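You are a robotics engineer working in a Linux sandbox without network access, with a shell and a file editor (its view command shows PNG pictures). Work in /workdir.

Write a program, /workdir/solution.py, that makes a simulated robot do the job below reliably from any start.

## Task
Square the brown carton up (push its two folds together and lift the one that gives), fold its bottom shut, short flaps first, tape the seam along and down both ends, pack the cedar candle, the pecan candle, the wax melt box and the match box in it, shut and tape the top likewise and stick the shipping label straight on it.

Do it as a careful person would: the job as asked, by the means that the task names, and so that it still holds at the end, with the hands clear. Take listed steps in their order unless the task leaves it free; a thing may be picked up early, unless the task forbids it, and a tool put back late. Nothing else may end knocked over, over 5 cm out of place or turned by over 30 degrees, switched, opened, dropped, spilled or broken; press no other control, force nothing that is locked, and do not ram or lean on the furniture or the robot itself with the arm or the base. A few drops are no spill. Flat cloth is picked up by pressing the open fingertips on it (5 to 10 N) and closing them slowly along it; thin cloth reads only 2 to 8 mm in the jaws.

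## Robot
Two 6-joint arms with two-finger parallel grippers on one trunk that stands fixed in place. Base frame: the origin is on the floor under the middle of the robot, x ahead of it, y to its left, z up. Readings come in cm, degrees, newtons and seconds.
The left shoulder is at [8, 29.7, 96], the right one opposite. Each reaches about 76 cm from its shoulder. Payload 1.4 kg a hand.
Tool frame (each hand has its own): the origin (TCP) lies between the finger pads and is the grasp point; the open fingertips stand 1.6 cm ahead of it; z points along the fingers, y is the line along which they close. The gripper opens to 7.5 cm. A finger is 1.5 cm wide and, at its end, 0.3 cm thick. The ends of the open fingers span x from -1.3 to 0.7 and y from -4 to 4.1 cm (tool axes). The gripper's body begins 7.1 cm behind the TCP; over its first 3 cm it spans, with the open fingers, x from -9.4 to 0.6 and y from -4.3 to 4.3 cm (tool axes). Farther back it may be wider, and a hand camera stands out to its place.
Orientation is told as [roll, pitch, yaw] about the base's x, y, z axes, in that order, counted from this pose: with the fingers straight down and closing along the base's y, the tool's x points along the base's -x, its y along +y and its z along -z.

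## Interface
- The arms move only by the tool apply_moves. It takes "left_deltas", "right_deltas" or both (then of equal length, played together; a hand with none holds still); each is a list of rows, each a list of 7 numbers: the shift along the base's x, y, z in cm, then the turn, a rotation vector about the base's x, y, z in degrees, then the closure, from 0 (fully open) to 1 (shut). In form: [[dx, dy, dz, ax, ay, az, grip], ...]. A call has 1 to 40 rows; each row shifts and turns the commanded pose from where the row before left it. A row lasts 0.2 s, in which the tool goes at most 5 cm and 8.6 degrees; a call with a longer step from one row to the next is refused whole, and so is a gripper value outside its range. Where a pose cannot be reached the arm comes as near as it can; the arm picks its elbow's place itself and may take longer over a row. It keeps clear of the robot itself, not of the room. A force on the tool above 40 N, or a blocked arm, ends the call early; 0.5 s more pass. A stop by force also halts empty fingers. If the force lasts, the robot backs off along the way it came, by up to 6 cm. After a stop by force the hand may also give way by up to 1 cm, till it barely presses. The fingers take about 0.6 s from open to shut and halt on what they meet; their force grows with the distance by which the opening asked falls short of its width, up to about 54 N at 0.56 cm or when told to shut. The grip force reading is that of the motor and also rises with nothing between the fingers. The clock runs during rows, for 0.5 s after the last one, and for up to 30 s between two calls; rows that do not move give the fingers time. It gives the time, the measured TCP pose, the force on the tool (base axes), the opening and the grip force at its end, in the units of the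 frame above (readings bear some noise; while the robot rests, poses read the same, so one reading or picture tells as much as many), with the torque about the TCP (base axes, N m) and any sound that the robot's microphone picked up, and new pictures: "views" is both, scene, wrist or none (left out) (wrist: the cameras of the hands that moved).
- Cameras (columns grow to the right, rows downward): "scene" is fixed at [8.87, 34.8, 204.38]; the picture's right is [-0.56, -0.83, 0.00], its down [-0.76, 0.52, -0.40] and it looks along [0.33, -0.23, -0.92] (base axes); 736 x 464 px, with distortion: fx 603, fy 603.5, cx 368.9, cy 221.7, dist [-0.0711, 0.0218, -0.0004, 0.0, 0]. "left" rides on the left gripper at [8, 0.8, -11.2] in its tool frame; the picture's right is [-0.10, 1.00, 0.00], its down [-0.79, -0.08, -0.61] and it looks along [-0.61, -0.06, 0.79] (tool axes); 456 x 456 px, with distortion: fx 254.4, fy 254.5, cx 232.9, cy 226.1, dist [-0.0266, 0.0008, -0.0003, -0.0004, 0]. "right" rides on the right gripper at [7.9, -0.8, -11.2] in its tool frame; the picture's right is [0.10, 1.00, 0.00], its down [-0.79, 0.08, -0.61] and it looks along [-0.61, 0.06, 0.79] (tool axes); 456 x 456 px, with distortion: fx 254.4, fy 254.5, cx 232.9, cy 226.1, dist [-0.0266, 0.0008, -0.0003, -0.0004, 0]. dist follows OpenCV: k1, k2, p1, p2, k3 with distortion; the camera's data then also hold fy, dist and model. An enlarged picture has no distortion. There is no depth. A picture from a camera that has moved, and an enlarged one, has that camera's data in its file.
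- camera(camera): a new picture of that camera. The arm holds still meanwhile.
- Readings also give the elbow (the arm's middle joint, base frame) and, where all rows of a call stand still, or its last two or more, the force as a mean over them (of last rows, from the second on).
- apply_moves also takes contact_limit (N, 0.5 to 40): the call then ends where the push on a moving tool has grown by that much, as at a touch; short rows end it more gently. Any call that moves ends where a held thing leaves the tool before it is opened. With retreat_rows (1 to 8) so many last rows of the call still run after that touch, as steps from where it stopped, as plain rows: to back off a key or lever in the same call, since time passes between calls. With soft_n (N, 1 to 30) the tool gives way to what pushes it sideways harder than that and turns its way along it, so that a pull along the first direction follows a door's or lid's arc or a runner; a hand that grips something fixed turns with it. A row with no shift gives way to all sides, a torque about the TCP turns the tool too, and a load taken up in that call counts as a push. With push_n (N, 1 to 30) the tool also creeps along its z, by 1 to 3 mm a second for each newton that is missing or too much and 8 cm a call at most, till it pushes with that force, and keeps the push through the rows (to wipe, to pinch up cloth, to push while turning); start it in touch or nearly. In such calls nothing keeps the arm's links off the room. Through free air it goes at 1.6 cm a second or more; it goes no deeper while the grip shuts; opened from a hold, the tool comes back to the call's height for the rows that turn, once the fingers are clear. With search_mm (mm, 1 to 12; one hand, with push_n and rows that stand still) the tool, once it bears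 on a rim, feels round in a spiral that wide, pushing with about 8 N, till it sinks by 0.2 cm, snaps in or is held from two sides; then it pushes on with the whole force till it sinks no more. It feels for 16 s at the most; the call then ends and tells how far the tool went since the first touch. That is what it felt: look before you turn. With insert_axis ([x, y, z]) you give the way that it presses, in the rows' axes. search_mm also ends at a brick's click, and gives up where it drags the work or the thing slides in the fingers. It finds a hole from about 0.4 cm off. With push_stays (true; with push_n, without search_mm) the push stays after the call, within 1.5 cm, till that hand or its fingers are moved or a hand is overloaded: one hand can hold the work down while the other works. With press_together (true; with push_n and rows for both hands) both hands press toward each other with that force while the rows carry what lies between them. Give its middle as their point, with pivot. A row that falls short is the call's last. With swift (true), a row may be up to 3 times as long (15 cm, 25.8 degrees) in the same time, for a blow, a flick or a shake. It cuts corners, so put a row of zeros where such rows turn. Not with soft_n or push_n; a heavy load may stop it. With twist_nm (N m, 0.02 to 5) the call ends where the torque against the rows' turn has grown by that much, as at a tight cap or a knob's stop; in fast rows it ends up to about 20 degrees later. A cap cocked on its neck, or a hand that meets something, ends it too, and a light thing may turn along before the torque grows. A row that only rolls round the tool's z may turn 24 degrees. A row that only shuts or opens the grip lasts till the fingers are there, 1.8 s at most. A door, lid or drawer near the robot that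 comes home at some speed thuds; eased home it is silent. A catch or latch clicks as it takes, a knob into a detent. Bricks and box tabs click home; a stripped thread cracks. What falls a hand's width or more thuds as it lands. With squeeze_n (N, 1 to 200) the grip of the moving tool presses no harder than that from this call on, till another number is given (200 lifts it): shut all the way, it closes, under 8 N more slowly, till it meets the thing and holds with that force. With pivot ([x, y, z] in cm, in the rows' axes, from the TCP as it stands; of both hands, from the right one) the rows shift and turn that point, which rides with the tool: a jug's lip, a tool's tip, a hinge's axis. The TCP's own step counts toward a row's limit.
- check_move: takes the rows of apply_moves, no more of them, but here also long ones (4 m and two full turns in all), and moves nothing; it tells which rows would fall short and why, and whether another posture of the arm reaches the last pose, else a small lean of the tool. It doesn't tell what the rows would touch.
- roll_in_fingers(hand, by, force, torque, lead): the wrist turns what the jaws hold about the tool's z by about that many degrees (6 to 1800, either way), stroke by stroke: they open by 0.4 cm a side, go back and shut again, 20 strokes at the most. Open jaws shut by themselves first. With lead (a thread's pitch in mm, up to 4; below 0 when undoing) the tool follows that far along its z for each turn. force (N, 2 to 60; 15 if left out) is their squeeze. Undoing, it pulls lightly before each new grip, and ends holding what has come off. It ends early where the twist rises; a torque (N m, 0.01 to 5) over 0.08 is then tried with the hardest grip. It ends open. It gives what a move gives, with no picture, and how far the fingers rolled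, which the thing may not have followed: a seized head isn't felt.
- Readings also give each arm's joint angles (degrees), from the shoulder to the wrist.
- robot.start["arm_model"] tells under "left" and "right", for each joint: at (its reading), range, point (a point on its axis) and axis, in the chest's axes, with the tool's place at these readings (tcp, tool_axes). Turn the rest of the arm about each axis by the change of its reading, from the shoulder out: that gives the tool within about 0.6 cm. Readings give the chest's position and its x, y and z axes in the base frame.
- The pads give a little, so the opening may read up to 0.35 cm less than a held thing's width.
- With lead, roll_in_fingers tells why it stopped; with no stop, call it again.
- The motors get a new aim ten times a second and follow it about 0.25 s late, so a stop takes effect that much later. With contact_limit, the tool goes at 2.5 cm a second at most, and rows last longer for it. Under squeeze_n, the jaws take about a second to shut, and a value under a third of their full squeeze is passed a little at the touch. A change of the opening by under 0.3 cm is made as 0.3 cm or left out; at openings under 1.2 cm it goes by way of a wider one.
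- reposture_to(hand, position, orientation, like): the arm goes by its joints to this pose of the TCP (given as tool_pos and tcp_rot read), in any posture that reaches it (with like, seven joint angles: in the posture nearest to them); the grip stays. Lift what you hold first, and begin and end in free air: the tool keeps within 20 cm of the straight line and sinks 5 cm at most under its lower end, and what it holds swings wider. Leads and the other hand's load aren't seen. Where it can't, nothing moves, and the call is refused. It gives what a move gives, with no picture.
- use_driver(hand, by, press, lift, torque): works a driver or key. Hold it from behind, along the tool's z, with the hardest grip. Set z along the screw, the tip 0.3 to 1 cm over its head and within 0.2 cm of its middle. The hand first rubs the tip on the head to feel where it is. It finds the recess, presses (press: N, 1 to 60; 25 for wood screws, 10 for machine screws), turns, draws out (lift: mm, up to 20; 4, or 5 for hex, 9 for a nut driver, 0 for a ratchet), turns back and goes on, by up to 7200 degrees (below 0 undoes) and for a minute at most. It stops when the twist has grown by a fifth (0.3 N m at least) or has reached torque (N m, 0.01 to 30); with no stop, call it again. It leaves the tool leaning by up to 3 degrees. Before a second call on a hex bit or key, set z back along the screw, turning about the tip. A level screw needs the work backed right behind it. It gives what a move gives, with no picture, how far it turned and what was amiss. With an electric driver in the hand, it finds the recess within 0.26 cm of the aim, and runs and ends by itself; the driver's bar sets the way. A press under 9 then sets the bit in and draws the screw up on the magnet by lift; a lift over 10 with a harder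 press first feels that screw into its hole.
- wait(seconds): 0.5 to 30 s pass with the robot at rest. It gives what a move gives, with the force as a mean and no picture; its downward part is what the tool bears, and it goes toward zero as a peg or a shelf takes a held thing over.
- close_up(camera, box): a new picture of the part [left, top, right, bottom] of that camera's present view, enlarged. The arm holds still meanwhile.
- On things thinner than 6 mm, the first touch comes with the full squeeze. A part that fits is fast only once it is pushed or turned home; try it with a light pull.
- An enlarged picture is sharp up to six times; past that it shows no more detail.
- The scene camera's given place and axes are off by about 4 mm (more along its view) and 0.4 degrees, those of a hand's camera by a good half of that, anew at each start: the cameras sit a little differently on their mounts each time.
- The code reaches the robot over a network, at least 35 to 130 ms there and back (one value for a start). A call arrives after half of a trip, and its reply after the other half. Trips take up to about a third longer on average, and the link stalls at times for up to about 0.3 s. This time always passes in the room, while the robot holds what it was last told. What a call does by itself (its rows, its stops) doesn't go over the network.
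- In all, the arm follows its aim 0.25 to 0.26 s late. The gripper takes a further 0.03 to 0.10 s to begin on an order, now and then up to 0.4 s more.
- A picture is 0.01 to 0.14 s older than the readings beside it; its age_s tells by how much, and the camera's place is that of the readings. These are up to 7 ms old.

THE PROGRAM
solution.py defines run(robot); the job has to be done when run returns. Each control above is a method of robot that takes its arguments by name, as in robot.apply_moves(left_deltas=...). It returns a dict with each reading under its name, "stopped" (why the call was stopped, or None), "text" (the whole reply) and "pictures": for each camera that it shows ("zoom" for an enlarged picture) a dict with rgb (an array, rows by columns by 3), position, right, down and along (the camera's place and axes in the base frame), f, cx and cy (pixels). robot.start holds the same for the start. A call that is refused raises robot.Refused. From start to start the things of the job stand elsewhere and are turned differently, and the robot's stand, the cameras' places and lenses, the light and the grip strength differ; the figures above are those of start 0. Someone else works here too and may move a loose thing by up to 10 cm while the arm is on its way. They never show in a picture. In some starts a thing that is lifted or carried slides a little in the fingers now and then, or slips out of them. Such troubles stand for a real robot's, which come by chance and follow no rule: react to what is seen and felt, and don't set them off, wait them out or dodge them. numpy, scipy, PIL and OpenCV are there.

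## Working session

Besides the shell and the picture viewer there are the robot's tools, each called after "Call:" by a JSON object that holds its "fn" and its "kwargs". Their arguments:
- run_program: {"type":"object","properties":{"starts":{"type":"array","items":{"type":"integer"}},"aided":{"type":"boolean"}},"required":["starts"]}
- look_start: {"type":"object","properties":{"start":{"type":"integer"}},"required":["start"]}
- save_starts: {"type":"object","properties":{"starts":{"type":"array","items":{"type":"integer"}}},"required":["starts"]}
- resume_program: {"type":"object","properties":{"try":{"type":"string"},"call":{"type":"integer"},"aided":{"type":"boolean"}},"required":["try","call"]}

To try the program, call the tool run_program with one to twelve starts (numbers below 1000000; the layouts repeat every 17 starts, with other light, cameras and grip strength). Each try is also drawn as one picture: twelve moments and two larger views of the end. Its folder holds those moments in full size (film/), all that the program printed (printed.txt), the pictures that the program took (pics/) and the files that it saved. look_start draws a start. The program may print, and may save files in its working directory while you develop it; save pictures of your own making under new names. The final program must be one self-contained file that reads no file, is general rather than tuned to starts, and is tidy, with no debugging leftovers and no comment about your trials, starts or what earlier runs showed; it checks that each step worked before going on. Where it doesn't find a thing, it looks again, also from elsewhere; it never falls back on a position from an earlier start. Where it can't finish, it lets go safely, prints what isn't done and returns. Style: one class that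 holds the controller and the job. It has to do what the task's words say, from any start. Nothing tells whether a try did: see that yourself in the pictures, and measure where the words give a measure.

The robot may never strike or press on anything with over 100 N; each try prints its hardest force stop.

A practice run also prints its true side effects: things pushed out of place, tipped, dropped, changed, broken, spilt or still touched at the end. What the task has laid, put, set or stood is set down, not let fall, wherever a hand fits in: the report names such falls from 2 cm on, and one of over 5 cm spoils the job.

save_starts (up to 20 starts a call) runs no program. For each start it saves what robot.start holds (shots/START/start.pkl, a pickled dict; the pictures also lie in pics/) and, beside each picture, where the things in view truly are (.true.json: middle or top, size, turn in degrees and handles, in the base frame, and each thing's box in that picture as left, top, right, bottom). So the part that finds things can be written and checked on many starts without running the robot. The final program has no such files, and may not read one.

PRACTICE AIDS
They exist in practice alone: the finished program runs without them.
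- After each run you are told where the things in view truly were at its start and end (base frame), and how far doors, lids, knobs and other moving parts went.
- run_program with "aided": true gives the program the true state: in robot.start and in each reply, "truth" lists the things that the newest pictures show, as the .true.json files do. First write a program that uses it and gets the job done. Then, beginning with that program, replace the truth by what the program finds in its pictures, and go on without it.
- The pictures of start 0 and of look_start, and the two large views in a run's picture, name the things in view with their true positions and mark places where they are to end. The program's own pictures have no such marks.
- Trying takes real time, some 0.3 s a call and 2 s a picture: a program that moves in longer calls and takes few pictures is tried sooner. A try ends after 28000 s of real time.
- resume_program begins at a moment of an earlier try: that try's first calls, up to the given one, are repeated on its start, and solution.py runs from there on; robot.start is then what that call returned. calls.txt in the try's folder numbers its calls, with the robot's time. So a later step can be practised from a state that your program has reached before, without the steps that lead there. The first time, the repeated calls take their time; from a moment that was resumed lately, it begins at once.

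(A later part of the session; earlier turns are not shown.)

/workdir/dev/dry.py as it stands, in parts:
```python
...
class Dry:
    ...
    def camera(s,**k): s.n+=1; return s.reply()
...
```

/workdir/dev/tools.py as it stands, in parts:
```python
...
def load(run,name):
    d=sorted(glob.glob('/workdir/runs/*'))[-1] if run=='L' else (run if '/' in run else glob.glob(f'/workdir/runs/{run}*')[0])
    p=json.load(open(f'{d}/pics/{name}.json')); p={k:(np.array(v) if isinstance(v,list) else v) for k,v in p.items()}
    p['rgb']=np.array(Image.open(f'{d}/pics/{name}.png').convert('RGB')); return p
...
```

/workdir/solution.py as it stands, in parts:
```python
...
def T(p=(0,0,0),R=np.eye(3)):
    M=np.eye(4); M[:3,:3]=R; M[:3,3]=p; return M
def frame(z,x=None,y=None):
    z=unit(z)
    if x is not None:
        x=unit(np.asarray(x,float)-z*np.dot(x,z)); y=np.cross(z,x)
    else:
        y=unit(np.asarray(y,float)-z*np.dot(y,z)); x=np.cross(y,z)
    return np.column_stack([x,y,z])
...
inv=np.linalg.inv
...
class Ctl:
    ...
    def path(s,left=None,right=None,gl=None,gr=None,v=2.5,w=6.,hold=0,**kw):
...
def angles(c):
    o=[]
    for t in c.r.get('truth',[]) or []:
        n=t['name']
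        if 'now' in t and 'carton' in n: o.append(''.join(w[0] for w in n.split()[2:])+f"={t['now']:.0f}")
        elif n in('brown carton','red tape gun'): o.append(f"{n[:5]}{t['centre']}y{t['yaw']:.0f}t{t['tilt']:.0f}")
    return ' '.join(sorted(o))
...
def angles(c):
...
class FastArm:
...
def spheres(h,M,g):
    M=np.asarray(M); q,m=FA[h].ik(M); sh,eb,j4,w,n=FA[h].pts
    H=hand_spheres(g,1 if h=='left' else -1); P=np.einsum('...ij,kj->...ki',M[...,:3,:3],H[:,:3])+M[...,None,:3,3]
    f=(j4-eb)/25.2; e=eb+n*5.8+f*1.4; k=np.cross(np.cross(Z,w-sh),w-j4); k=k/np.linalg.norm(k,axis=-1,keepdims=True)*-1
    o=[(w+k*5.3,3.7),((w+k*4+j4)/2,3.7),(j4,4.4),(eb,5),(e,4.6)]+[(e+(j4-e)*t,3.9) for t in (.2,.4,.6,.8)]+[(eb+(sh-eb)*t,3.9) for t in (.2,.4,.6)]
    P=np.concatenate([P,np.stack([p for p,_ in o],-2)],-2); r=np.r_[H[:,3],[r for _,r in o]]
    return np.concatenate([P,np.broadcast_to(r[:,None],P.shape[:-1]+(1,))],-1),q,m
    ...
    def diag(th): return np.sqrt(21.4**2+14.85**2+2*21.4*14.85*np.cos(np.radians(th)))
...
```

Call:
{"fn": "resume_program", "kwargs": {"try": "018_start5", "call": 65, "aided": true}}

```text
start 5: the program ran to its end; ended at 115 s after 20 calls; force stops 0; side effects: order carton front top is still touched; picture: runs/019_start5/film.png
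truly, at the start (base frame, cm): brown carton middle [46.2, 3.0, 76.2], turned -92.0 degrees; cedar candle middle [62.0, 29.4, 78.3], turned -91.0 degrees; brown carton inside top [41.7, 3.2, 83.6], turned -92.0 degrees; pecan candle middle [54.0, 20.6, 78.3], turned -91.0 degrees; wax melt box middle [62.0, 20.4, 77.8], turned -91.0 degrees; match box middle [54.0, 29.7, 77.5], turned -91.0 degrees; shipping label middle [49.3, -35.9, 83.5], turned -118.0 degrees; brown carton back bottom flap middle [36.8, -11.1, 77.1], turned to 0.0 degrees (shut 90.0, open 0.0); brown carton back wall middle [45.6, -11.5, 77.1], turned to 178.0 degrees (shut 90.0, open 0.0); brown carton front bottom flap middle [37.5, 3.4, 76.2], turned to 0.0 degrees (shut 90.0, open 0.0); brown carton left bottom flap middle [38.0, 6.6, 76.8], turned to 0.0 degrees (shut 90.0, open 0.0); brown carton left wall middle [46.3, 6.3, 76.8], turned to 2.0 degrees (shut 90.0, open 0.0); brown carton back top flap middle [54.3, -11.8, 77.1], turned to 0.0 degrees (shut 90.0, open 0.0); brown carton front top flap middle [55.0, 2.6, 76.2], turned to 0.0 degrees (shut 90.0, open 0.0); brown carton left top flap middle [54.7, 5.9, 76.8], turned to 0.0 degrees (shut 90.0, open 0.0); teal t-shirt middle [49.1, 63.9, 79.1], its own corners (two of the hem, then the upper outer ends) [[45.9, 62.8, 76.9], [48.5, 62.2, 76.1], [54.9, 55.3, 76.1], [46.4, 73.9, 76.2]], the middle of its top edge [53.4, 65.6, 76.2], 21% lying open
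truly, at the end (base frame, cm): brown carton middle [25.9, 9.3, 81.1], turned -128.0 degrees; cedar candle middle [62.0, 29.4, 78.3], turned -91.0 degrees; brown carton inside top [34.2, 7.6, 83.0], turned -128.0 degrees; pecan candle middle [54.0, 20.6, 78.3], turned -91.0 degrees; wax melt box middle [62.0, 20.4, 77.8], turned -91.0 degrees; match box middle [54.0, 29.7, 77.5], turned -91.0 degrees; shipping label middle [49.3, -35.9, 83.5], turned -118.0 degrees; brown carton back bottom flap middle [39.0, 4.4, 91.2], turned to -0.8 degrees (shut 90.0, open 0.0); brown carton left bottom flap middle [37.8, 13.3, 78.4], turned to -0.1 degrees (shut 90.0, open 0.0); brown carton front bottom flap middle [30.9, 15.2, 85.0], turned to 0.4 degrees (shut 90.0, open 0.0); brown carton back wall middle [34.0, -1.5, 87.2], turned to 119.4 degrees (shut 90.0, open 0.0); brown carton back top flap middle [29.0, -7.5, 83.2], turned to -0.1 degrees (shut 90.0, open 0.0); brown carton right bottom flap middle [31.7, 5.8, 97.4], turned to 0.0 degrees (shut 90.0, open 0.0); order tray middle [57.9, 25.0, 76.6], turned -91.0 degrees; brown carton left wall middle [33.0, 7.6, 74.6], turned to 60.6 degrees (shut 90.0, open 0.0); brown carton right wall middle [26.9, 0.1, 93.7], turned to 60.6 degrees (shut 90.0, open 0.0)
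truly, parts that move: brown carton back bottom flap turns from 90 (shut) to 0 (open) degrees: 0 at the start, -11.8 to 3.4 on the way, -0.8 at the end; brown carton back wall turns from 90 (shut) to 0 (open) degrees: 178 at the start, 96.2 to 178 on the way, 119.4 at the end; brown carton front bottom flap turns from 90 (shut) to 0 (open) degrees: 0 at the start, 0 to 0.5 on the way, 0.4 at the end; brown carton left bottom flap turns from 90 (shut) to 0 (open) degrees: 0 at the start, -0.2 to 0 on the way, -0.1 at the end; brown carton left wall turns from 90 (shut) to 0 (open) degrees: 2 at the start, 2 to 83.8 on the way, 60.6 at the end; brown carton back top flap turns from 90 (shut) to 0 (open) degrees: 0 at the start, -0.1 to 0 on the way, -0.1 at the end; brown carton front top flap turns from 90 (shut) to 0 (open) degrees: 0 at the start, 0 to 0 on the way, 0 at the end; brown carton left top flap turns from 90 (shut) to 0 (open) degrees: 0 at the start, 0 to 1.2 on the way, 1.2 at the end
-63.67894108457397 28.661069259884105 [(5.4, 'jump'), (0.0, 'joint')]
#2 pre |l tip[38.4 16 88.5] r[0 -61 -64] F[-0 1 0] g4.1 |r tip[53.6 -15.6 88.8] r[-3 -60 101] F[1 -0 0] g4.2
     K[27.9 6.1 83.8] x[0.64 0.07 -0.76] z[-0.22 -0.94 -0.27] bbf=-2 bw=113 lw=67 rw=67
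#5 touch |l tip[39.8 11.7 88.1] r[-1 -61 -64] F[-2 2 0] g4.1 |r tip[50.9 -11.1 87.5] r[2 -60 97] F[4 -1 -0] g4.2
     K[28.3 4.8 83.5] x[0.51 0.15 -0.85] z[-0.39 -0.84 -0.38] bbf=-2 bw=118 ltf=1 lw=62 rw=62
#7 120 |l tip[45.4 7.9 88.8] r[1 -63 -92] F[-3 -0 0] g4.1 |r tip[45.3 -6.8 88.9] r[0 -63 92] F[3 -0 -0] g4.2
     K[30. 3.6 84.5] x[0.4 0.23 -0.88] z[-0.57 -0.69 -0.44] bbf=-2 bw=119 lw=61 rtf=1 rw=61
#9 140 |l tip[45.1 5.5 89.1] r[2 -64 -94] F[-3 1 -0] g4.1 |r tip[44.8 -4.6 89 ] r[0 -64 93] F[1 -0 0] g4.2
     K[30.1 3.6 84.5] x[0.41 0.23 -0.88] z[-0.57 -0.69 -0.44] bbf=-2 bw=119 lw=61 rtf=1 rw=61
#11 155 |l tip[45.1 3.6 89.4] r[2 -64 -95] F[-2 0 1] g4.1 |r tip[44.8 -2.7 89.3] r[-2 -64 95] F[-1 -1 0] g4.2
     K[30. 3.5 84.5] x[0.4 0.23 -0.89] z[-0.58 -0.69 -0.44] bbf=-1 bw=119 lw=61 rtf=1 rw=61
#13 back125 |l tip[45.8 7.8 88.3] r[0 -61 -90] F[0 0 -1] g4.1 |r tip[45.3 -7.2 88 ] r[2 -60 89] F[1 0 -1] g4.2
     K[29.9 3.7 84.4] x[0.39 0.23 -0.89] z[-0.57 -0.7 -0.44] bbf=-1 bw=119 lw=61 rtf=1 rw=61
#15 back100 |l tip[45.5 11.2 87.9] r[-0 -60 -90] F[-2 -0 -0] g4.1 |r tip[45.1 -10.6 87.5] r[2 -59 88] F[-1 0 -0] g4.2
     K[29.8 3.8 84.4] x[0.4 0.21 -0.89] z[-0.59 -0.68 -0.43] bbf=-1 bw=119 lw=61 rw=61
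#17 back70 |l tip[45.7 14.2 88.1] r[-0 -60 -90] F[-3 -1 -0] g4.1 |r tip[45.2 -13.6 88.1] r[0 -59 90] F[-2 0 -1] g4.2
     K[29.8 3.8 84.4] x[0.4 0.21 -0.89] z[-0.59 -0.68 -0.43] bbf=-1 bw=119 lw=61 rw=61
#18 wait
     K[29.8 3.8 84.4] x[0.4 0.21 -0.89] z[-0.59 -0.68 -0.43] bbf=-1 bw=119 lw=61 rw=61
```

```bash
mkdir -p /workdir/src; cd /workdir; python3 - <<'E'
import pickle,numpy as np
for i in range(17):
    s=pickle.load(open(f'shots/{i}/start.pkl','rb')); print(i,s['chest position'],s['left_tool_pos'],s['right_tool_pos'],np.round(s['pictures']['scene']['position']),end=' | ' if i%2==0 else '\n')
print(); print([k for k in s])
E
cat > src/p0_geom.py <<'E'
"""Makes up a flat carton, packs it, tapes it and labels it with a two-armed robot.

Lengths are in cm, angles in degrees, forces in N. Poses are 4 x 4 matrices in the base frame.
"""
import itertools

import cv2
import numpy as np
from scipy.spatial.transform import Rotation

X, Y, Z = np.eye(3)
DOWN = np.diag([-1., 1., -1.])
SIDE = {'left': 1, 'right': -1}
OTHER = {'left': 'right', 'right': 'left'}
TABLE = 76.

# The arms. Joints: swing, shoulder, elbow, wrist pitch, wrist yaw, roll.
SHOULDER_OUT, UPPER_ARM, FOREARM, WRIST_LINK = 2., 26.4, 25.22, 7.4
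WRIST = np.array([-4.4, 0, -16.63])
FINGERTIP = np.array([0, 0, 1.6])
JOINT_LOW = np.array([-140, -88, 3, -74.2, -88, -118])
JOINT_HIGH = np.array([140, 118, 161.2, 101.8, 88, 118])
JOINT_STIFFNESS = np.array([80., 80, 80, 10, 10, 10])


def vec(*values):
    return np.array(values, float)


def unit(v):
    return v / np.linalg.norm(v, axis=-1, keepdims=True)


def sin(degrees):
    return np.sin(np.radians(degrees))


def cos(degrees):
    return np.cos(np.radians(degrees))


def heading(v):
    return np.degrees(np.arctan2(v[1], v[0]))


def wrap(degrees, period=360):
    return (degrees + period / 2) % period - period / 2


def rot(axis, degrees):
    return Rotation.from_rotvec(unit(np.asarray(axis, float)) * degrees, degrees=True).as_matrix()


def rotvec(R):
    return Rotation.from_matrix(R).as_rotvec(degrees=True)


def axes(z, x):
    """The rotation whose z is the given one and whose x is as near to the given one as can be."""
    z = unit(np.asarray(z, float))
    x = unit(x - z * np.dot(x, z))
    return np.column_stack([x, np.cross(z, x), z])


def pose(position=(0, 0, 0), R=np.eye(3)):
    M = np.eye(4)
    M[:3, :3], M[:3, 3] = R, position
    return M


def tip_pose(point, R):
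    """The tool pose that has the end of the fingers at this point."""
    return pose(point - R @ FINGERTIP, R)


def apply(M, points):
    return np.asarray(points, float) @ M[:3, :3].T + M[:3, 3]


def inverse(M):
    return np.linalg.inv(M)


def shifted(M, step):
    return pose(step) @ M


def backed(M, distance):
    return M @ pose((0, 0, -distance))


def turned(M, point, axis, degrees):
    R = rot(axis, degrees)
    return pose(point - R @ point, R) @ M


def blend(A, B, s):
    turn = Rotation.from_rotvec(s * rotvec(B[:3, :3] @ A[:3, :3].T), degrees=True).as_matrix()
    return pose(A[:3, 3] + s * (B[:3, 3] - A[:3, 3]), turn @ A[:3, :3])


def steps_between(A, B, step, turn):
    far = max(np.linalg.norm(B[:3, 3] - A[:3, 3]) / step, np.linalg.norm(rotvec(B[:3, :3] @ A[:3, :3].T)) / turn)
    return max(1, int(np.ceil(far - 1e-6)))


def densified(poses, step=3., turn=10.):
    out = [poses[0]]
    for A, B in zip(poses, poses[1:]):
        n = steps_between(A, B, step, turn)
        out += [blend(A, B, k / n) for k in range(1, n + 1)]
    return np.array(out)


def arm_base(hand):
    return vec(6, 30 * SIDE[hand], 96)


def solve_joints(hand, M):
    """The joint angles for tool poses, and how far inside their limits they are (below 0: out of reach)."""
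    R = M[..., :3, :3]
    wrist = M[..., :3, 3] + R @ WRIST - arm_base(hand)
    swing = np.arctan2(wrist[..., 1], wrist[..., 0])
    out = np.stack([np.cos(swing), np.sin(swing), 0 * swing], -1)
    z = R[..., 2]
    pitch = np.arctan2((z * out).sum(-1), -z[..., 2])
    r = (wrist * out).sum(-1) - SHOULDER_OUT - WRIST_LINK * np.sin(pitch)
    up = wrist[..., 2] + WRIST_LINK * np.cos(pitch)
    span = np.hypot(r, up)
    elbow = np.arccos(np.clip((span ** 2 - UPPER_ARM ** 2 - FOREARM ** 2) / (2 * UPPER_ARM * FOREARM), -1, 1))
    shoulder = np.arctan2(r, up) - np.arctan2(FOREARM * np.sin(elbow), UPPER_ARM + FOREARM * np.cos(elbow))
    k = out * np.cos(pitch)[..., None] + Z * np.sin(pitch)[..., None]
    yaw = np.arcsin(np.clip((z * np.cross(Z, out)).sum(-1), -1, 1))
    roll = np.arctan2((R[..., 1] * k).sum(-1), -(R[..., 0] * k).sum(-1))
    q = wrap(np.degrees(np.stack([swing, shoulder, elbow, np.pi - pitch - shoulder - elbow, yaw, roll], -1)))
    margin = np.minimum(q - JOINT_LOW, JOINT_HIGH - q).min(-1)
    return q, np.minimum(margin, 15 * (UPPER_ARM + FOREARM - 0.5 - span))


def arm_frames(hand, q):
    """The tool poses for joint angles, with a point on each joint's axis and that axis."""
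    swing, shoulder, elbow, bend, yaw, roll = np.radians(np.moveaxis(q, -1, 0))[..., None]
    out = X * np.cos(swing) + Y * np.sin(swing)
    side = np.cross(Z, out)
    link = lambda a: out * np.sin(a) + Z * np.cos(a)
    total = shoulder + elbow + bend
    p0 = arm_base(hand) + 0 * out
    p1 = p0 + SHOULDER_OUT * out
    p2 = p1 + UPPER_ARM * link(shoulder)
    p3 = p2 + FOREARM * link(shoulder + elbow)
    p4 = p3 + WRIST_LINK * link(total)
    k = link(total - np.pi / 2)
    z = link(total) * np.cos(yaw) + side * np.sin(yaw)
    x = -k * np.cos(roll) - np.cross(z, k) * np.sin(roll)
    M = np.zeros(q.shape[:-1] + (4, 4))
    M[..., :3, :3] = np.stack([x, np.cross(z, x), z], -1)
    M[..., :3, 3] = p4 - M[..., :3, :3] @ WRIST
    M[..., 3, 3] = 1
    return M, np.stack([p0, p1, p2, p3, p4, p4], -2), np.stack([Z + 0 * z, side, side, side, k, z], -2)


def loaded(hand, M, force, point=None):
    """The command that leaves the soft arm at M while the tool exerts this force at the point."""
    q = solve_joints(hand, M)[0]
    _, points, joint_axes = arm_frames(hand, q)
    point = apply(M, FINGERTIP) if point is None else point
    torque = np.cross(joint_axes, point - points) @ force / 100
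    return arm_frames(hand, np.clip(q + np.degrees(torque / JOINT_STIFFNESS), JOINT_LOW + 1, JOINT_HIGH - 1))[0]


def hand_balls(hand, gap):
    """Balls (x, y, z, radius in the tool frame) that cover the fingers, the gripper's body and its camera."""
    balls = []
    for z, out, radius, xs in ((1.35, .15, .25, (-.35, .35)), (0, .3, .35, (.25, -.6, -1.3)),
                               (-2, .55, .6, (0, -1.5, -3)), (-4.3, 1.1, 1, (-.4, -2.5, -4.5)),
                               (-5.8, 1.9, 1, (-.4, -3, -6, -8.5))):
        balls += [(x, s * (gap / 2 + out), z, radius) for s in (-1, 1) for x in xs]
    balls += [(x, y, -7.5, 1.3) for x in (-.6, -4.4, -8.2) for y in (-3.1, 0, 3.1)]
    balls += [(-8.3, 0, -9.5, 1.5), (-4.4, 0, -10.5, 3), (-4.4, 0, -13.5, 3.1), (-4.4, 0, -16.6, 3.3)]
    balls += [(x, SIDE[hand] * .5, -11.5, .7) for x in (1, 2.5, 4, 5.5)] + [(8.7, SIDE[hand] * .8, -11.8, 1.8)]
    return np.array(balls)


def arm_balls(hand, q, tool_balls):
    """Balls in the base frame that cover the arm, after those that ride on its tool."""
    M, points, joint_axes = arm_frames(hand, q)
    shoulder, elbow, pitch, wrist = np.moveaxis(points[..., 1:5, :], -2, 0)
    k, along = joint_axes[..., 4, :], unit(pitch - elbow)
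    knee = elbow + 5.8 * np.cross(along, joint_axes[..., 2, :]) + 1.4 * along
    links = [(wrist + 5.3 * k, 3.7), ((wrist + 4 * k + pitch) / 2, 3.7), (pitch, 4.4), (elbow, 5), (knee, 4.6)]
    links += [(knee + (pitch - knee) * t, 3.9) for t in (.2, .4, .6, .8)]
    links += [(elbow + (shoulder - elbow) * t, 3.9) for t in (.2, .4)]
    riding = np.einsum('...ij,kj->...ki', M[..., :3, :3], tool_balls[:, :3]) + M[..., None, :3, 3]
    centres = np.concatenate([riding, np.stack([p for p, _ in links], -2)], -2)
    radii = np.r_[tool_balls[:, 3], [r for _, r in links]]
    return np.concatenate([centres, np.broadcast_to(radii[:, None], centres.shape[:-1] + (1,))], -1)


def box_gap(balls, box):
    """The least distance from the balls to a box given as (pose of its middle, half sizes)."""
    M, half = box
    d = np.abs((balls[..., :3] - M[:3, 3]) @ M[:3, :3]) - half
    return (np.linalg.norm(np.maximum(d, 0), axis=-1) + np.minimum(d.max(-1), 0) - balls[..., 3]).min(-1)


def ball_gap(balls, others):
    d = np.linalg.norm(balls[..., :, None, :3] - others[..., None, :, :3], axis=-1)
    return (d - balls[..., :, None, 3] - others[..., None, :, 3]).min((-1, -2))


def box_corners(M, half):
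    return apply(M, np.array(list(itertools.product((-1, 1), repeat=3))) * half)


def project(picture, points):
    """The pixels at which a picture shows these points."""
    d = np.asarray(points, float) - picture['position']
    depth = np.maximum(d @ picture['along'], 1e-3)
    x, y = d @ picture['right'] / depth, d @ picture['down'] / depth
    if picture.get('dist') is not None:
        k1, k2, p1, p2, k3 = picture['dist']
        r = np.minimum(x * x + y * y, 2.5)
        g = 1 + r * (k1 + r * (k2 + r * k3))
        x, y = x * g + 2 * p1 * x * y + p2 * (r + 2 * x * x), y * g + p1 * (r + 2 * y * y) + 2 * p2 * x * y
    return np.stack([picture['f'] * x + picture['cx'], picture.get('fy', picture['f']) * y + picture['cy']], -1)


def rays(picture, pixels):
    pixels = np.asarray(pixels, float)
    K = np.array([[picture['f'], 0, picture['cx']], [0, picture.get('fy', picture['f']), picture['cy']], [0, 0, 1]])
    dist = None if picture.get('dist') is None else np.array(picture['dist'], float)
    n = cv2.undistortPoints(pixels.reshape(-1, 1, 2), K, dist).reshape(pixels.shape)
    return n[..., :1] * np.array(picture['right']) + n[..., 1:] * np.array(picture['down']) + picture['along']


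def on_plane(picture, pixels, height):
    d = rays(picture, pixels)
    return picture['position'] + d * ((height - picture['position'][2]) / d[..., 2:])


E
cat > src/p1_ctl.py <<'E'
class Packer:
    """The controller of the two arms, and the job."""

    def __init__(self, robot):
        self.robot = robot
        self.reply = robot.start
        self.aim = {hand: self.measured(hand) for hand in SIDE}
        self.closure = {hand: 1. if self.reply[hand + '_finger_force'] > 3 else 1 - self.gap(hand) / 7.5
                        for hand in SIDE}
        self.load = {hand: np.zeros((0, 4)) for hand in SIDE}
        self.world = {'robot': (pose((4.5, 0, 87.8)), vec(12.5, 42.5, 2.5)),
                      'mast': (pose((-4, 0, 150)), vec(7, 7, 62)),
                      'table': (pose((70, 0, TABLE - 20)), vec(50, 120, 20))}
        self.random = np.random.default_rng(0)

    # ---- readings

    def call(self, name, **arguments):
        reply = getattr(self.robot, name)(**arguments)
        if 'left_tool_pos' in reply:
            self.reply = reply
        return reply

    def measured(self, hand):
        turn = Rotation.from_euler('xyz', self.reply[hand + '_tcp_rot'], degrees=True).as_matrix()
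        return pose(self.reply[hand + '_tool_pos'], turn @ DOWN)

    def tip(self, hand):
        return apply(self.measured(hand), FINGERTIP)

    def gap(self, hand):
        return self.reply[hand + '_finger_gap']

    def force(self, hand):
        return np.array(self.reply[hand + '_wrist_force'], float)

    # ---- moving

    def follow(self, paths, gaps=None, step=2.5, turn=6., hold=1, **options):
        """Takes the hands through their waypoints in step with each other. False if the robot stopped short."""
        for hand, gap in (gaps or {}).items():
            self.closure[hand] = float(np.clip(1 - gap / 7.5, 0, 1))
        paths = {hand: [self.aim[hand]] + list(paths.get(hand, [self.aim[hand]])) for hand in {**paths, **(gaps or {})}}
        rows = {hand: [path[0]] for hand, path in paths.items()}
        for i in range(max(map(len, paths.values())) - 1):
            legs = {hand: (path[min(i, len(path) - 1)], path[min(i + 1, len(path) - 1)]) for hand, path in paths.items()}
            n = max(steps_between(A, B, step, turn) for A, B in legs.values())
            for hand, (A, B) in legs.items():
                rows[hand] += [blend(A, B, k / n) for k in range(1, n + 1)]
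        rows = {hand: poses + poses[-1:] * hold for hand, poses in rows.items()}
        for first in range(0, max(map(len, rows.values())) - 1, 40):
            part = {hand: poses[first:first + 41] for hand, poses in rows.items()}
            deltas = {hand + '_deltas': [np.r_[B[:3, 3] - A[:3, 3], rotvec(B[:3, :3] @ A[:3, :3].T),
                                               self.closure[hand]].tolist() for A, B in zip(poses, poses[1:])]
                      for hand, poses in part.items()}
            reply = self.call('apply_moves', **deltas, **options)
            if reply['stopped'] or any('out of reach' in key for key in reply):
                self.aim.update({hand: self.measured(hand) for hand in part})
                return False
            self.aim.update({hand: poses[-1] for hand, poses in part.items()})
        return True

    def move(self, hand, *poses, gap=None, **options):
        return self.follow({hand: poses or [self.aim[hand]]}, None if gap is None else {hand: gap}, **options)

    def balls(self, hand, q, gap=None):
        gap = self.gap(hand) if gap is None else gap
        return arm_balls(hand, q, np.vstack([hand_balls(hand, gap), self.load[hand]]))

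    def clearances(self, hand, q, gap=None, skip=()):
        """How near the arm comes to each known thing, and to the other arm, over these joint angles."""
        balls = self.balls(hand, q, gap)
        near = {name: box_gap(balls, box).min() for name, box in self.world.items() if not name.startswith(tuple(skip))}
        if 'arm' not in skip:
            other = OTHER[hand]
            near['arm'] = ball_gap(balls, self.balls(other, solve_joints(other, self.aim[other])[0])).min()
        return near

    def room(self, hand, poses, gap=None, skip=('arm',)):
        """The least room along a path in cm, where four degrees from a joint's limit count as one."""
        q, margin = solve_joints(hand, densified(poses))
        leap = np.abs(np.diff(q, axis=0)).max(initial=0)
        return min(margin.min() / 4, (60 - leap) / 4, *self.clearances(hand, q, gap, skip).values())

    def plan(self, hand, goal, gap=None, skip=()):
        """Tool poses that lead to the goal clear of everything, by way of random waypoints if need be."""
        start, _ = solve_joints(hand, self.aim[hand])
        end, margin = solve_joints(hand, goal)
        if margin < 0:
            raise RuntimeError(f'the {hand} hand cannot reach its next place')
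        gap = max(self.gap(hand), gap or 0)
        ends = self.clearances(hand, np.array([start, end]), gap, skip)
        weight = vec(3, 3, 2, 1.3, 1.3, .8)
        for wanted, spread, count in ((3, 0, 0), (3, 15, 1), (3, 30, 1), (2.5, 25, 2), (1.5, 35, 2), (1, 40, 3)):
            middles = np.linspace(start, end, count + 2)[1:-1]
            vias = middles + self.random.normal(size=(150 if count else 1, count, 6)) * spread * 1.5 / weight
            routes = [np.vstack([start, np.clip(via, JOINT_LOW + 6, JOINT_HIGH - 6), end]) for via in vias]
            for route in sorted(routes, key=lambda r: np.linalg.norm(np.diff(r, axis=0) * weight, axis=1).sum()):
                q = np.vstack([np.linspace(a, b, 2 + int(np.linalg.norm((b - a) * weight) / 6))[1:]
                               for a, b in zip(route, route[1:])])
                near = self.clearances(hand, q, gap, skip)
                if all(near[name] >= min(wanted, ends[name] - .3) for name in near):
                    return arm_frames(hand, q)[0]
        raise RuntimeError(f'no free way for the {hand} hand')

    def travel(self, hand, goal, gap=None, skip=(), step=4.5):
        """Takes the hand through free air to the goal."""
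        for _ in range(3):
            way = list(self.plan(hand, goal, gap, skip))
            kept = [self.aim[hand]]
            for here, after in zip(way, way[1:]):
                if steps_between(kept[-1], after, step, 8.4) > 1:
                    kept.append(here)
            if self.move(hand, *kept[1:], goal, gap=gap, step=step, turn=8.4):
                return
        raise RuntimeError(f'the {hand} hand is held up on its way')

E
cat > src/dev.py <<'E'

# ================= development only =================
import pickle
np.set_printoptions(precision=2, suppress=True, linewidth=200)
KPTS={'brown carton':('centre',(0,-7.42,0)),'brown carton back wall':('centre',(0,7.42,0)),'brown carton left wall':('centre',(10.68,0,0)),'brown carton right wall':('centre',(-10.68,0,0))}
for _e,_s in (('top',1),('bottom',-1)):
    for _n,_p in (('front',(0,-7.42,5.1)),('back',(0,7.42,5.1)),('left',(10.68,0,4.7)),('right',(-10.68,0,4.7))): KPTS[f'brown carton {_n} {_e} flap']=('pivot',(_p[0],_p[1],_s*_p[2]))
def rpy(r,p,y): return Rotation.from_euler('xyz',[r,p,y],degrees=True).as_matrix()@DOWN
def fm(v,n=1): return '['+' '.join(f'{x:.{n}f}'.replace('-0.0','0.0') if n else str(int(round(x))) for x in v)+']'
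class Dev(Packer):
    def __init__(s,robot):
        s.T={}; s.now={}; s.n=0; s.scene=None; s.dry=type(robot).__name__=='Dry'; s.note(robot.start); super().__init__(robot)
    def note(s,r):
        if r.get('truth'): s.now={t['name']:t for t in r['truth']}; s.T.update(s.now)
    def call(s,name,**a):
        r=super().call(name,**a); s.n+=1; s.note(r)
        short=[(k[:5],r[k]) for k in r if 'out of reach' in k]
        if r.get('stopped') or short: print(f'  #{s.n} STOP',r.get('stopped'),short)
        if 'sound' in ' '.join(r): print(f'  #{s.n} SOUND',[r[k] for k in r if 'sound' in k])
        return r
    def ang(s,n): return s.now.get('brown carton '+n,{}).get('now')
    def lw(s):
        return s.ang('left wall') or s.ang('right wall') or (180-s.ang('back wall') if s.ang('back wall') else 90)
    def K(s):
        th=s.lw(); a=[];b=[]
        for t in s.now.values():
            if t['name'] in KPTS: k,p=KPTS[t['name']]; a.append((p[0]-p[1]*cos(th),p[1]*sin(th),p[2])); b.append(t[k])
        a=np.array(a,float);b=np.array(b,float)
        R=Rotation.align_vectors(b-b.mean(0),a-a.mean(0))[0].as_matrix()
        return pose(b.mean(0)-R@a.mean(0),R)
    def state(s):
        o=sorted(''.join(w[0] for w in n.split()[2:4])+f"={t['now']:.0f}" for n,t in s.now.items() if 'flap' in n and abs(t['now'])>1.5)
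        try: K=s.K(); o.append(f"w={s.lw():.0f} K{fm(K[:3,3])} x{heading(K[:3,0]):.0f}/{K[2,0]:.2f} z{fm(K[:3,2],2)}")
        except Exception: pass
        g=s.now.get('red tape gun')
        if g: o.append(f"gun{fm(g['centre'])}y{g['yaw']:.0f}t{g['tilt']:.0f}")
        return ' '.join(o)
    def say(s,tag,hs=tuple(SIDE),extra=''):
        o=f'#{s.n} {tag}'
        for h in hs: o+=f" |{h[0]} {fm(s.tip(h))} F{fm(s.force(h),0)}"+(f' g{s.gap(h):.1f}' if s.gap(h)>.05 else '')
        print(o,extra)
    def snap(s,tag,p=(45,0,88),half=24,hs=tuple(SIDE)):
        if s.scene is None: s.scene=s.call('camera',camera='scene')['pictures']['scene']
        sc=s.scene; u=project(sc,p); k=half*sc['f']/np.linalg.norm(np.array(p)-sc['position'])
        pic=s.call('close_up',camera='scene',box=[int(v) for v in (max(0,u[0]-k*1.3),max(0,u[1]-k*.85),min(735,u[0]+k*1.3),min(463,u[1]+k*.85))])['pictures']['zoom']
        s.say(tag,hs,s.state()); return pic
    def eye(s,h): return s.call('camera',camera=h)['pictures'][h]
    def world5(s,off=(5,-5),label=((49.3,-35.9),-28),tray=((57.9,25),-1)):
        s.world['table']=(pose((80+off[0],0,56)),vec(50,120,20))
        s.world['board']=(pose((66.6+off[0]+7.5,4+off[1],88.5),rot(Y,31)),vec(.3,21,14.6))
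        R=rot(Z,label[1]); s.world['feeder']=(pose(vec(*label[0],79.75)+R@vec(1.4,0,0),R),vec(7.2,6,3.75))
        s.world['tray']=(pose((*tray[0],78.1),rot(Z,tray[1])),vec(8.5,9.5,2.1))
    def box(s,K,th=90,hz=12.4,name='carton'):
        s.world[name]=(K,vec(10.85+7.4*abs(cos(th)),7.6*sin(th),hz))
def upside(x,y,az,up=-1):
    return pose((x,y,88.4 if up<0 else 81.5),axes(up*Z,rot(Z,az)@X))
E
cat > dev/b.sh <<'E'
#!/bin/bash
cd /workdir; cat src/p[0-8]*.py src/dev.py "$@" > solution.py; python3 -c "import ast;ast.parse(open('solution.py').read())"
E
cd dev; cat > t.py <<'E'
import tools as o, numpy as np, time
exec(open('../src/p0_geom.py').read()+open('../src/p1_ctl.py').read())
M=o.tip((45,5,90),o.rpy(10,-30,20))
for h in SIDE:
    q,m=solve_joints(h,M); print(q,m,np.abs(arm_frames(h,q)[0]-M).max(), np.abs(loaded(h,M,vec(5,-8,3))-o.loaded(h,M,(5,-8,3),apply(M,FINGERTIP))).max())
    S=arm_balls(h,q,hand_balls(h,2)); So=o.spheres(h,M,2)[0]; print(np.abs(S[-11:]-So[-12:-1]).max())
E
python3 t.py
```

```text
0 [0.01, -0.02, 95.99] [29.72, 26.08, 97.59] [27.04, -2.74, 97.68] [  9.  35. 204.] | 1 [-0.0, -0.02, 96.01] [30.81, 24.51, 97.59] [32.03, -9.68, 97.71] [  6.  -2. 175.]
2 [-0.01, 0.01, 95.99] [23.35, 49.38, 97.47] [26.72, -5.97, 97.6] [ 22.  21. 182.] | 3 [-0.01, 0.0, 96.0] [20.08, 52.38, 103.37] [27.23, -2.89, 97.65] [ 27.  21. 184.]
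4 [0.0, 0.01, 96.0] [19.86, 52.43, 97.42] [27.2, -1.41, 97.7] [ 19.  10. 181.] | 5 [0.02, 0.02, 96.0] [23.19, 49.11, 101.83] [31.01, -11.22, 97.62] [ 26.  21. 186.]
6 [0.01, 0.0, 95.99] [27.89, 27.67, 102.24] [27.04, -4.42, 97.59] [ 19.  -3. 179.] | 7 [-0.01, -0.01, 96.0] [20.96, 50.73, 97.25] [27.12, -3.5, 97.58] [ 17.  40. 179.]
8 [0.0, -0.01, 96.0] [34.22, 20.11, 97.61] [28.46, -42.82, 97.4] [  7. -25. 172.] | 9 [-0.01, -0.03, 96.0] [30.09, 25.69, 102.05] [27.3, -2.06, 97.79] [ -8. -13. 208.]
10 [0.0, 0.01, 96.01] [30.9, 24.61, 97.57] [28.79, -42.42, 100.76] [ 21. -22. 176.] | 11 [-0.0, 0.0, 96.0] [31.71, 23.58, 97.54] [28.5, -43.0, 97.29] [ 10. -19. 178.]
12 [-0.02, -0.0, 96.0] [32.27, 30.25, 97.62] [27.19, 0.05, 97.62] [  8.  38. 207.] | 13 [0.0, 0.0, 96.0] [18.85, 53.37, 97.54] [27.18, -0.53, 97.66] [ 16.  14. 184.]
14 [-0.0, -0.01, 96.0] [36.11, 21.92, 97.63] [26.45, -7.2, 97.59] [ 11. -65. 149.] | 15 [-0.0, -0.01, 96.0] [23.46, 49.5, 101.45] [26.29, -7.48, 97.59] [ 20.   5. 184.]
16 [-0.01, -0.0, 96.0] [30.2, 31.27, 97.56] [27.11, 2.1, 97.62] [  9.  42. 205.] | 
['stopped', 'text', 't', 'left_tool_pos', 'left_tcp_rot', 'left_wrist_force', 'left_wrist_torque', 'left_finger_gap', 'left_finger_force', 'left_joint angles', 'left_elbow', 'right_tool_pos', 'right_tcp_rot', 'right_wrist_force', 'right_wrist_torque', 'right_finger_gap', 'right_finger_force', 'right_joint angles', 'right_elbow', 'chest position', 'chest axes', 'pictures', 'arm_model']
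[-40.17  43.2   47.12  83.37  30.9  -61.11] 18.430578691589446 1.4210854715202004e-14 0.0029277152665940775
0.006264585152464974
[40.66 36.14 61.3  51.1  -0.64 17.79] 50.70032997244452 7.105427357601002e-15 0.0050958460301444575
0.012141670203689614
```

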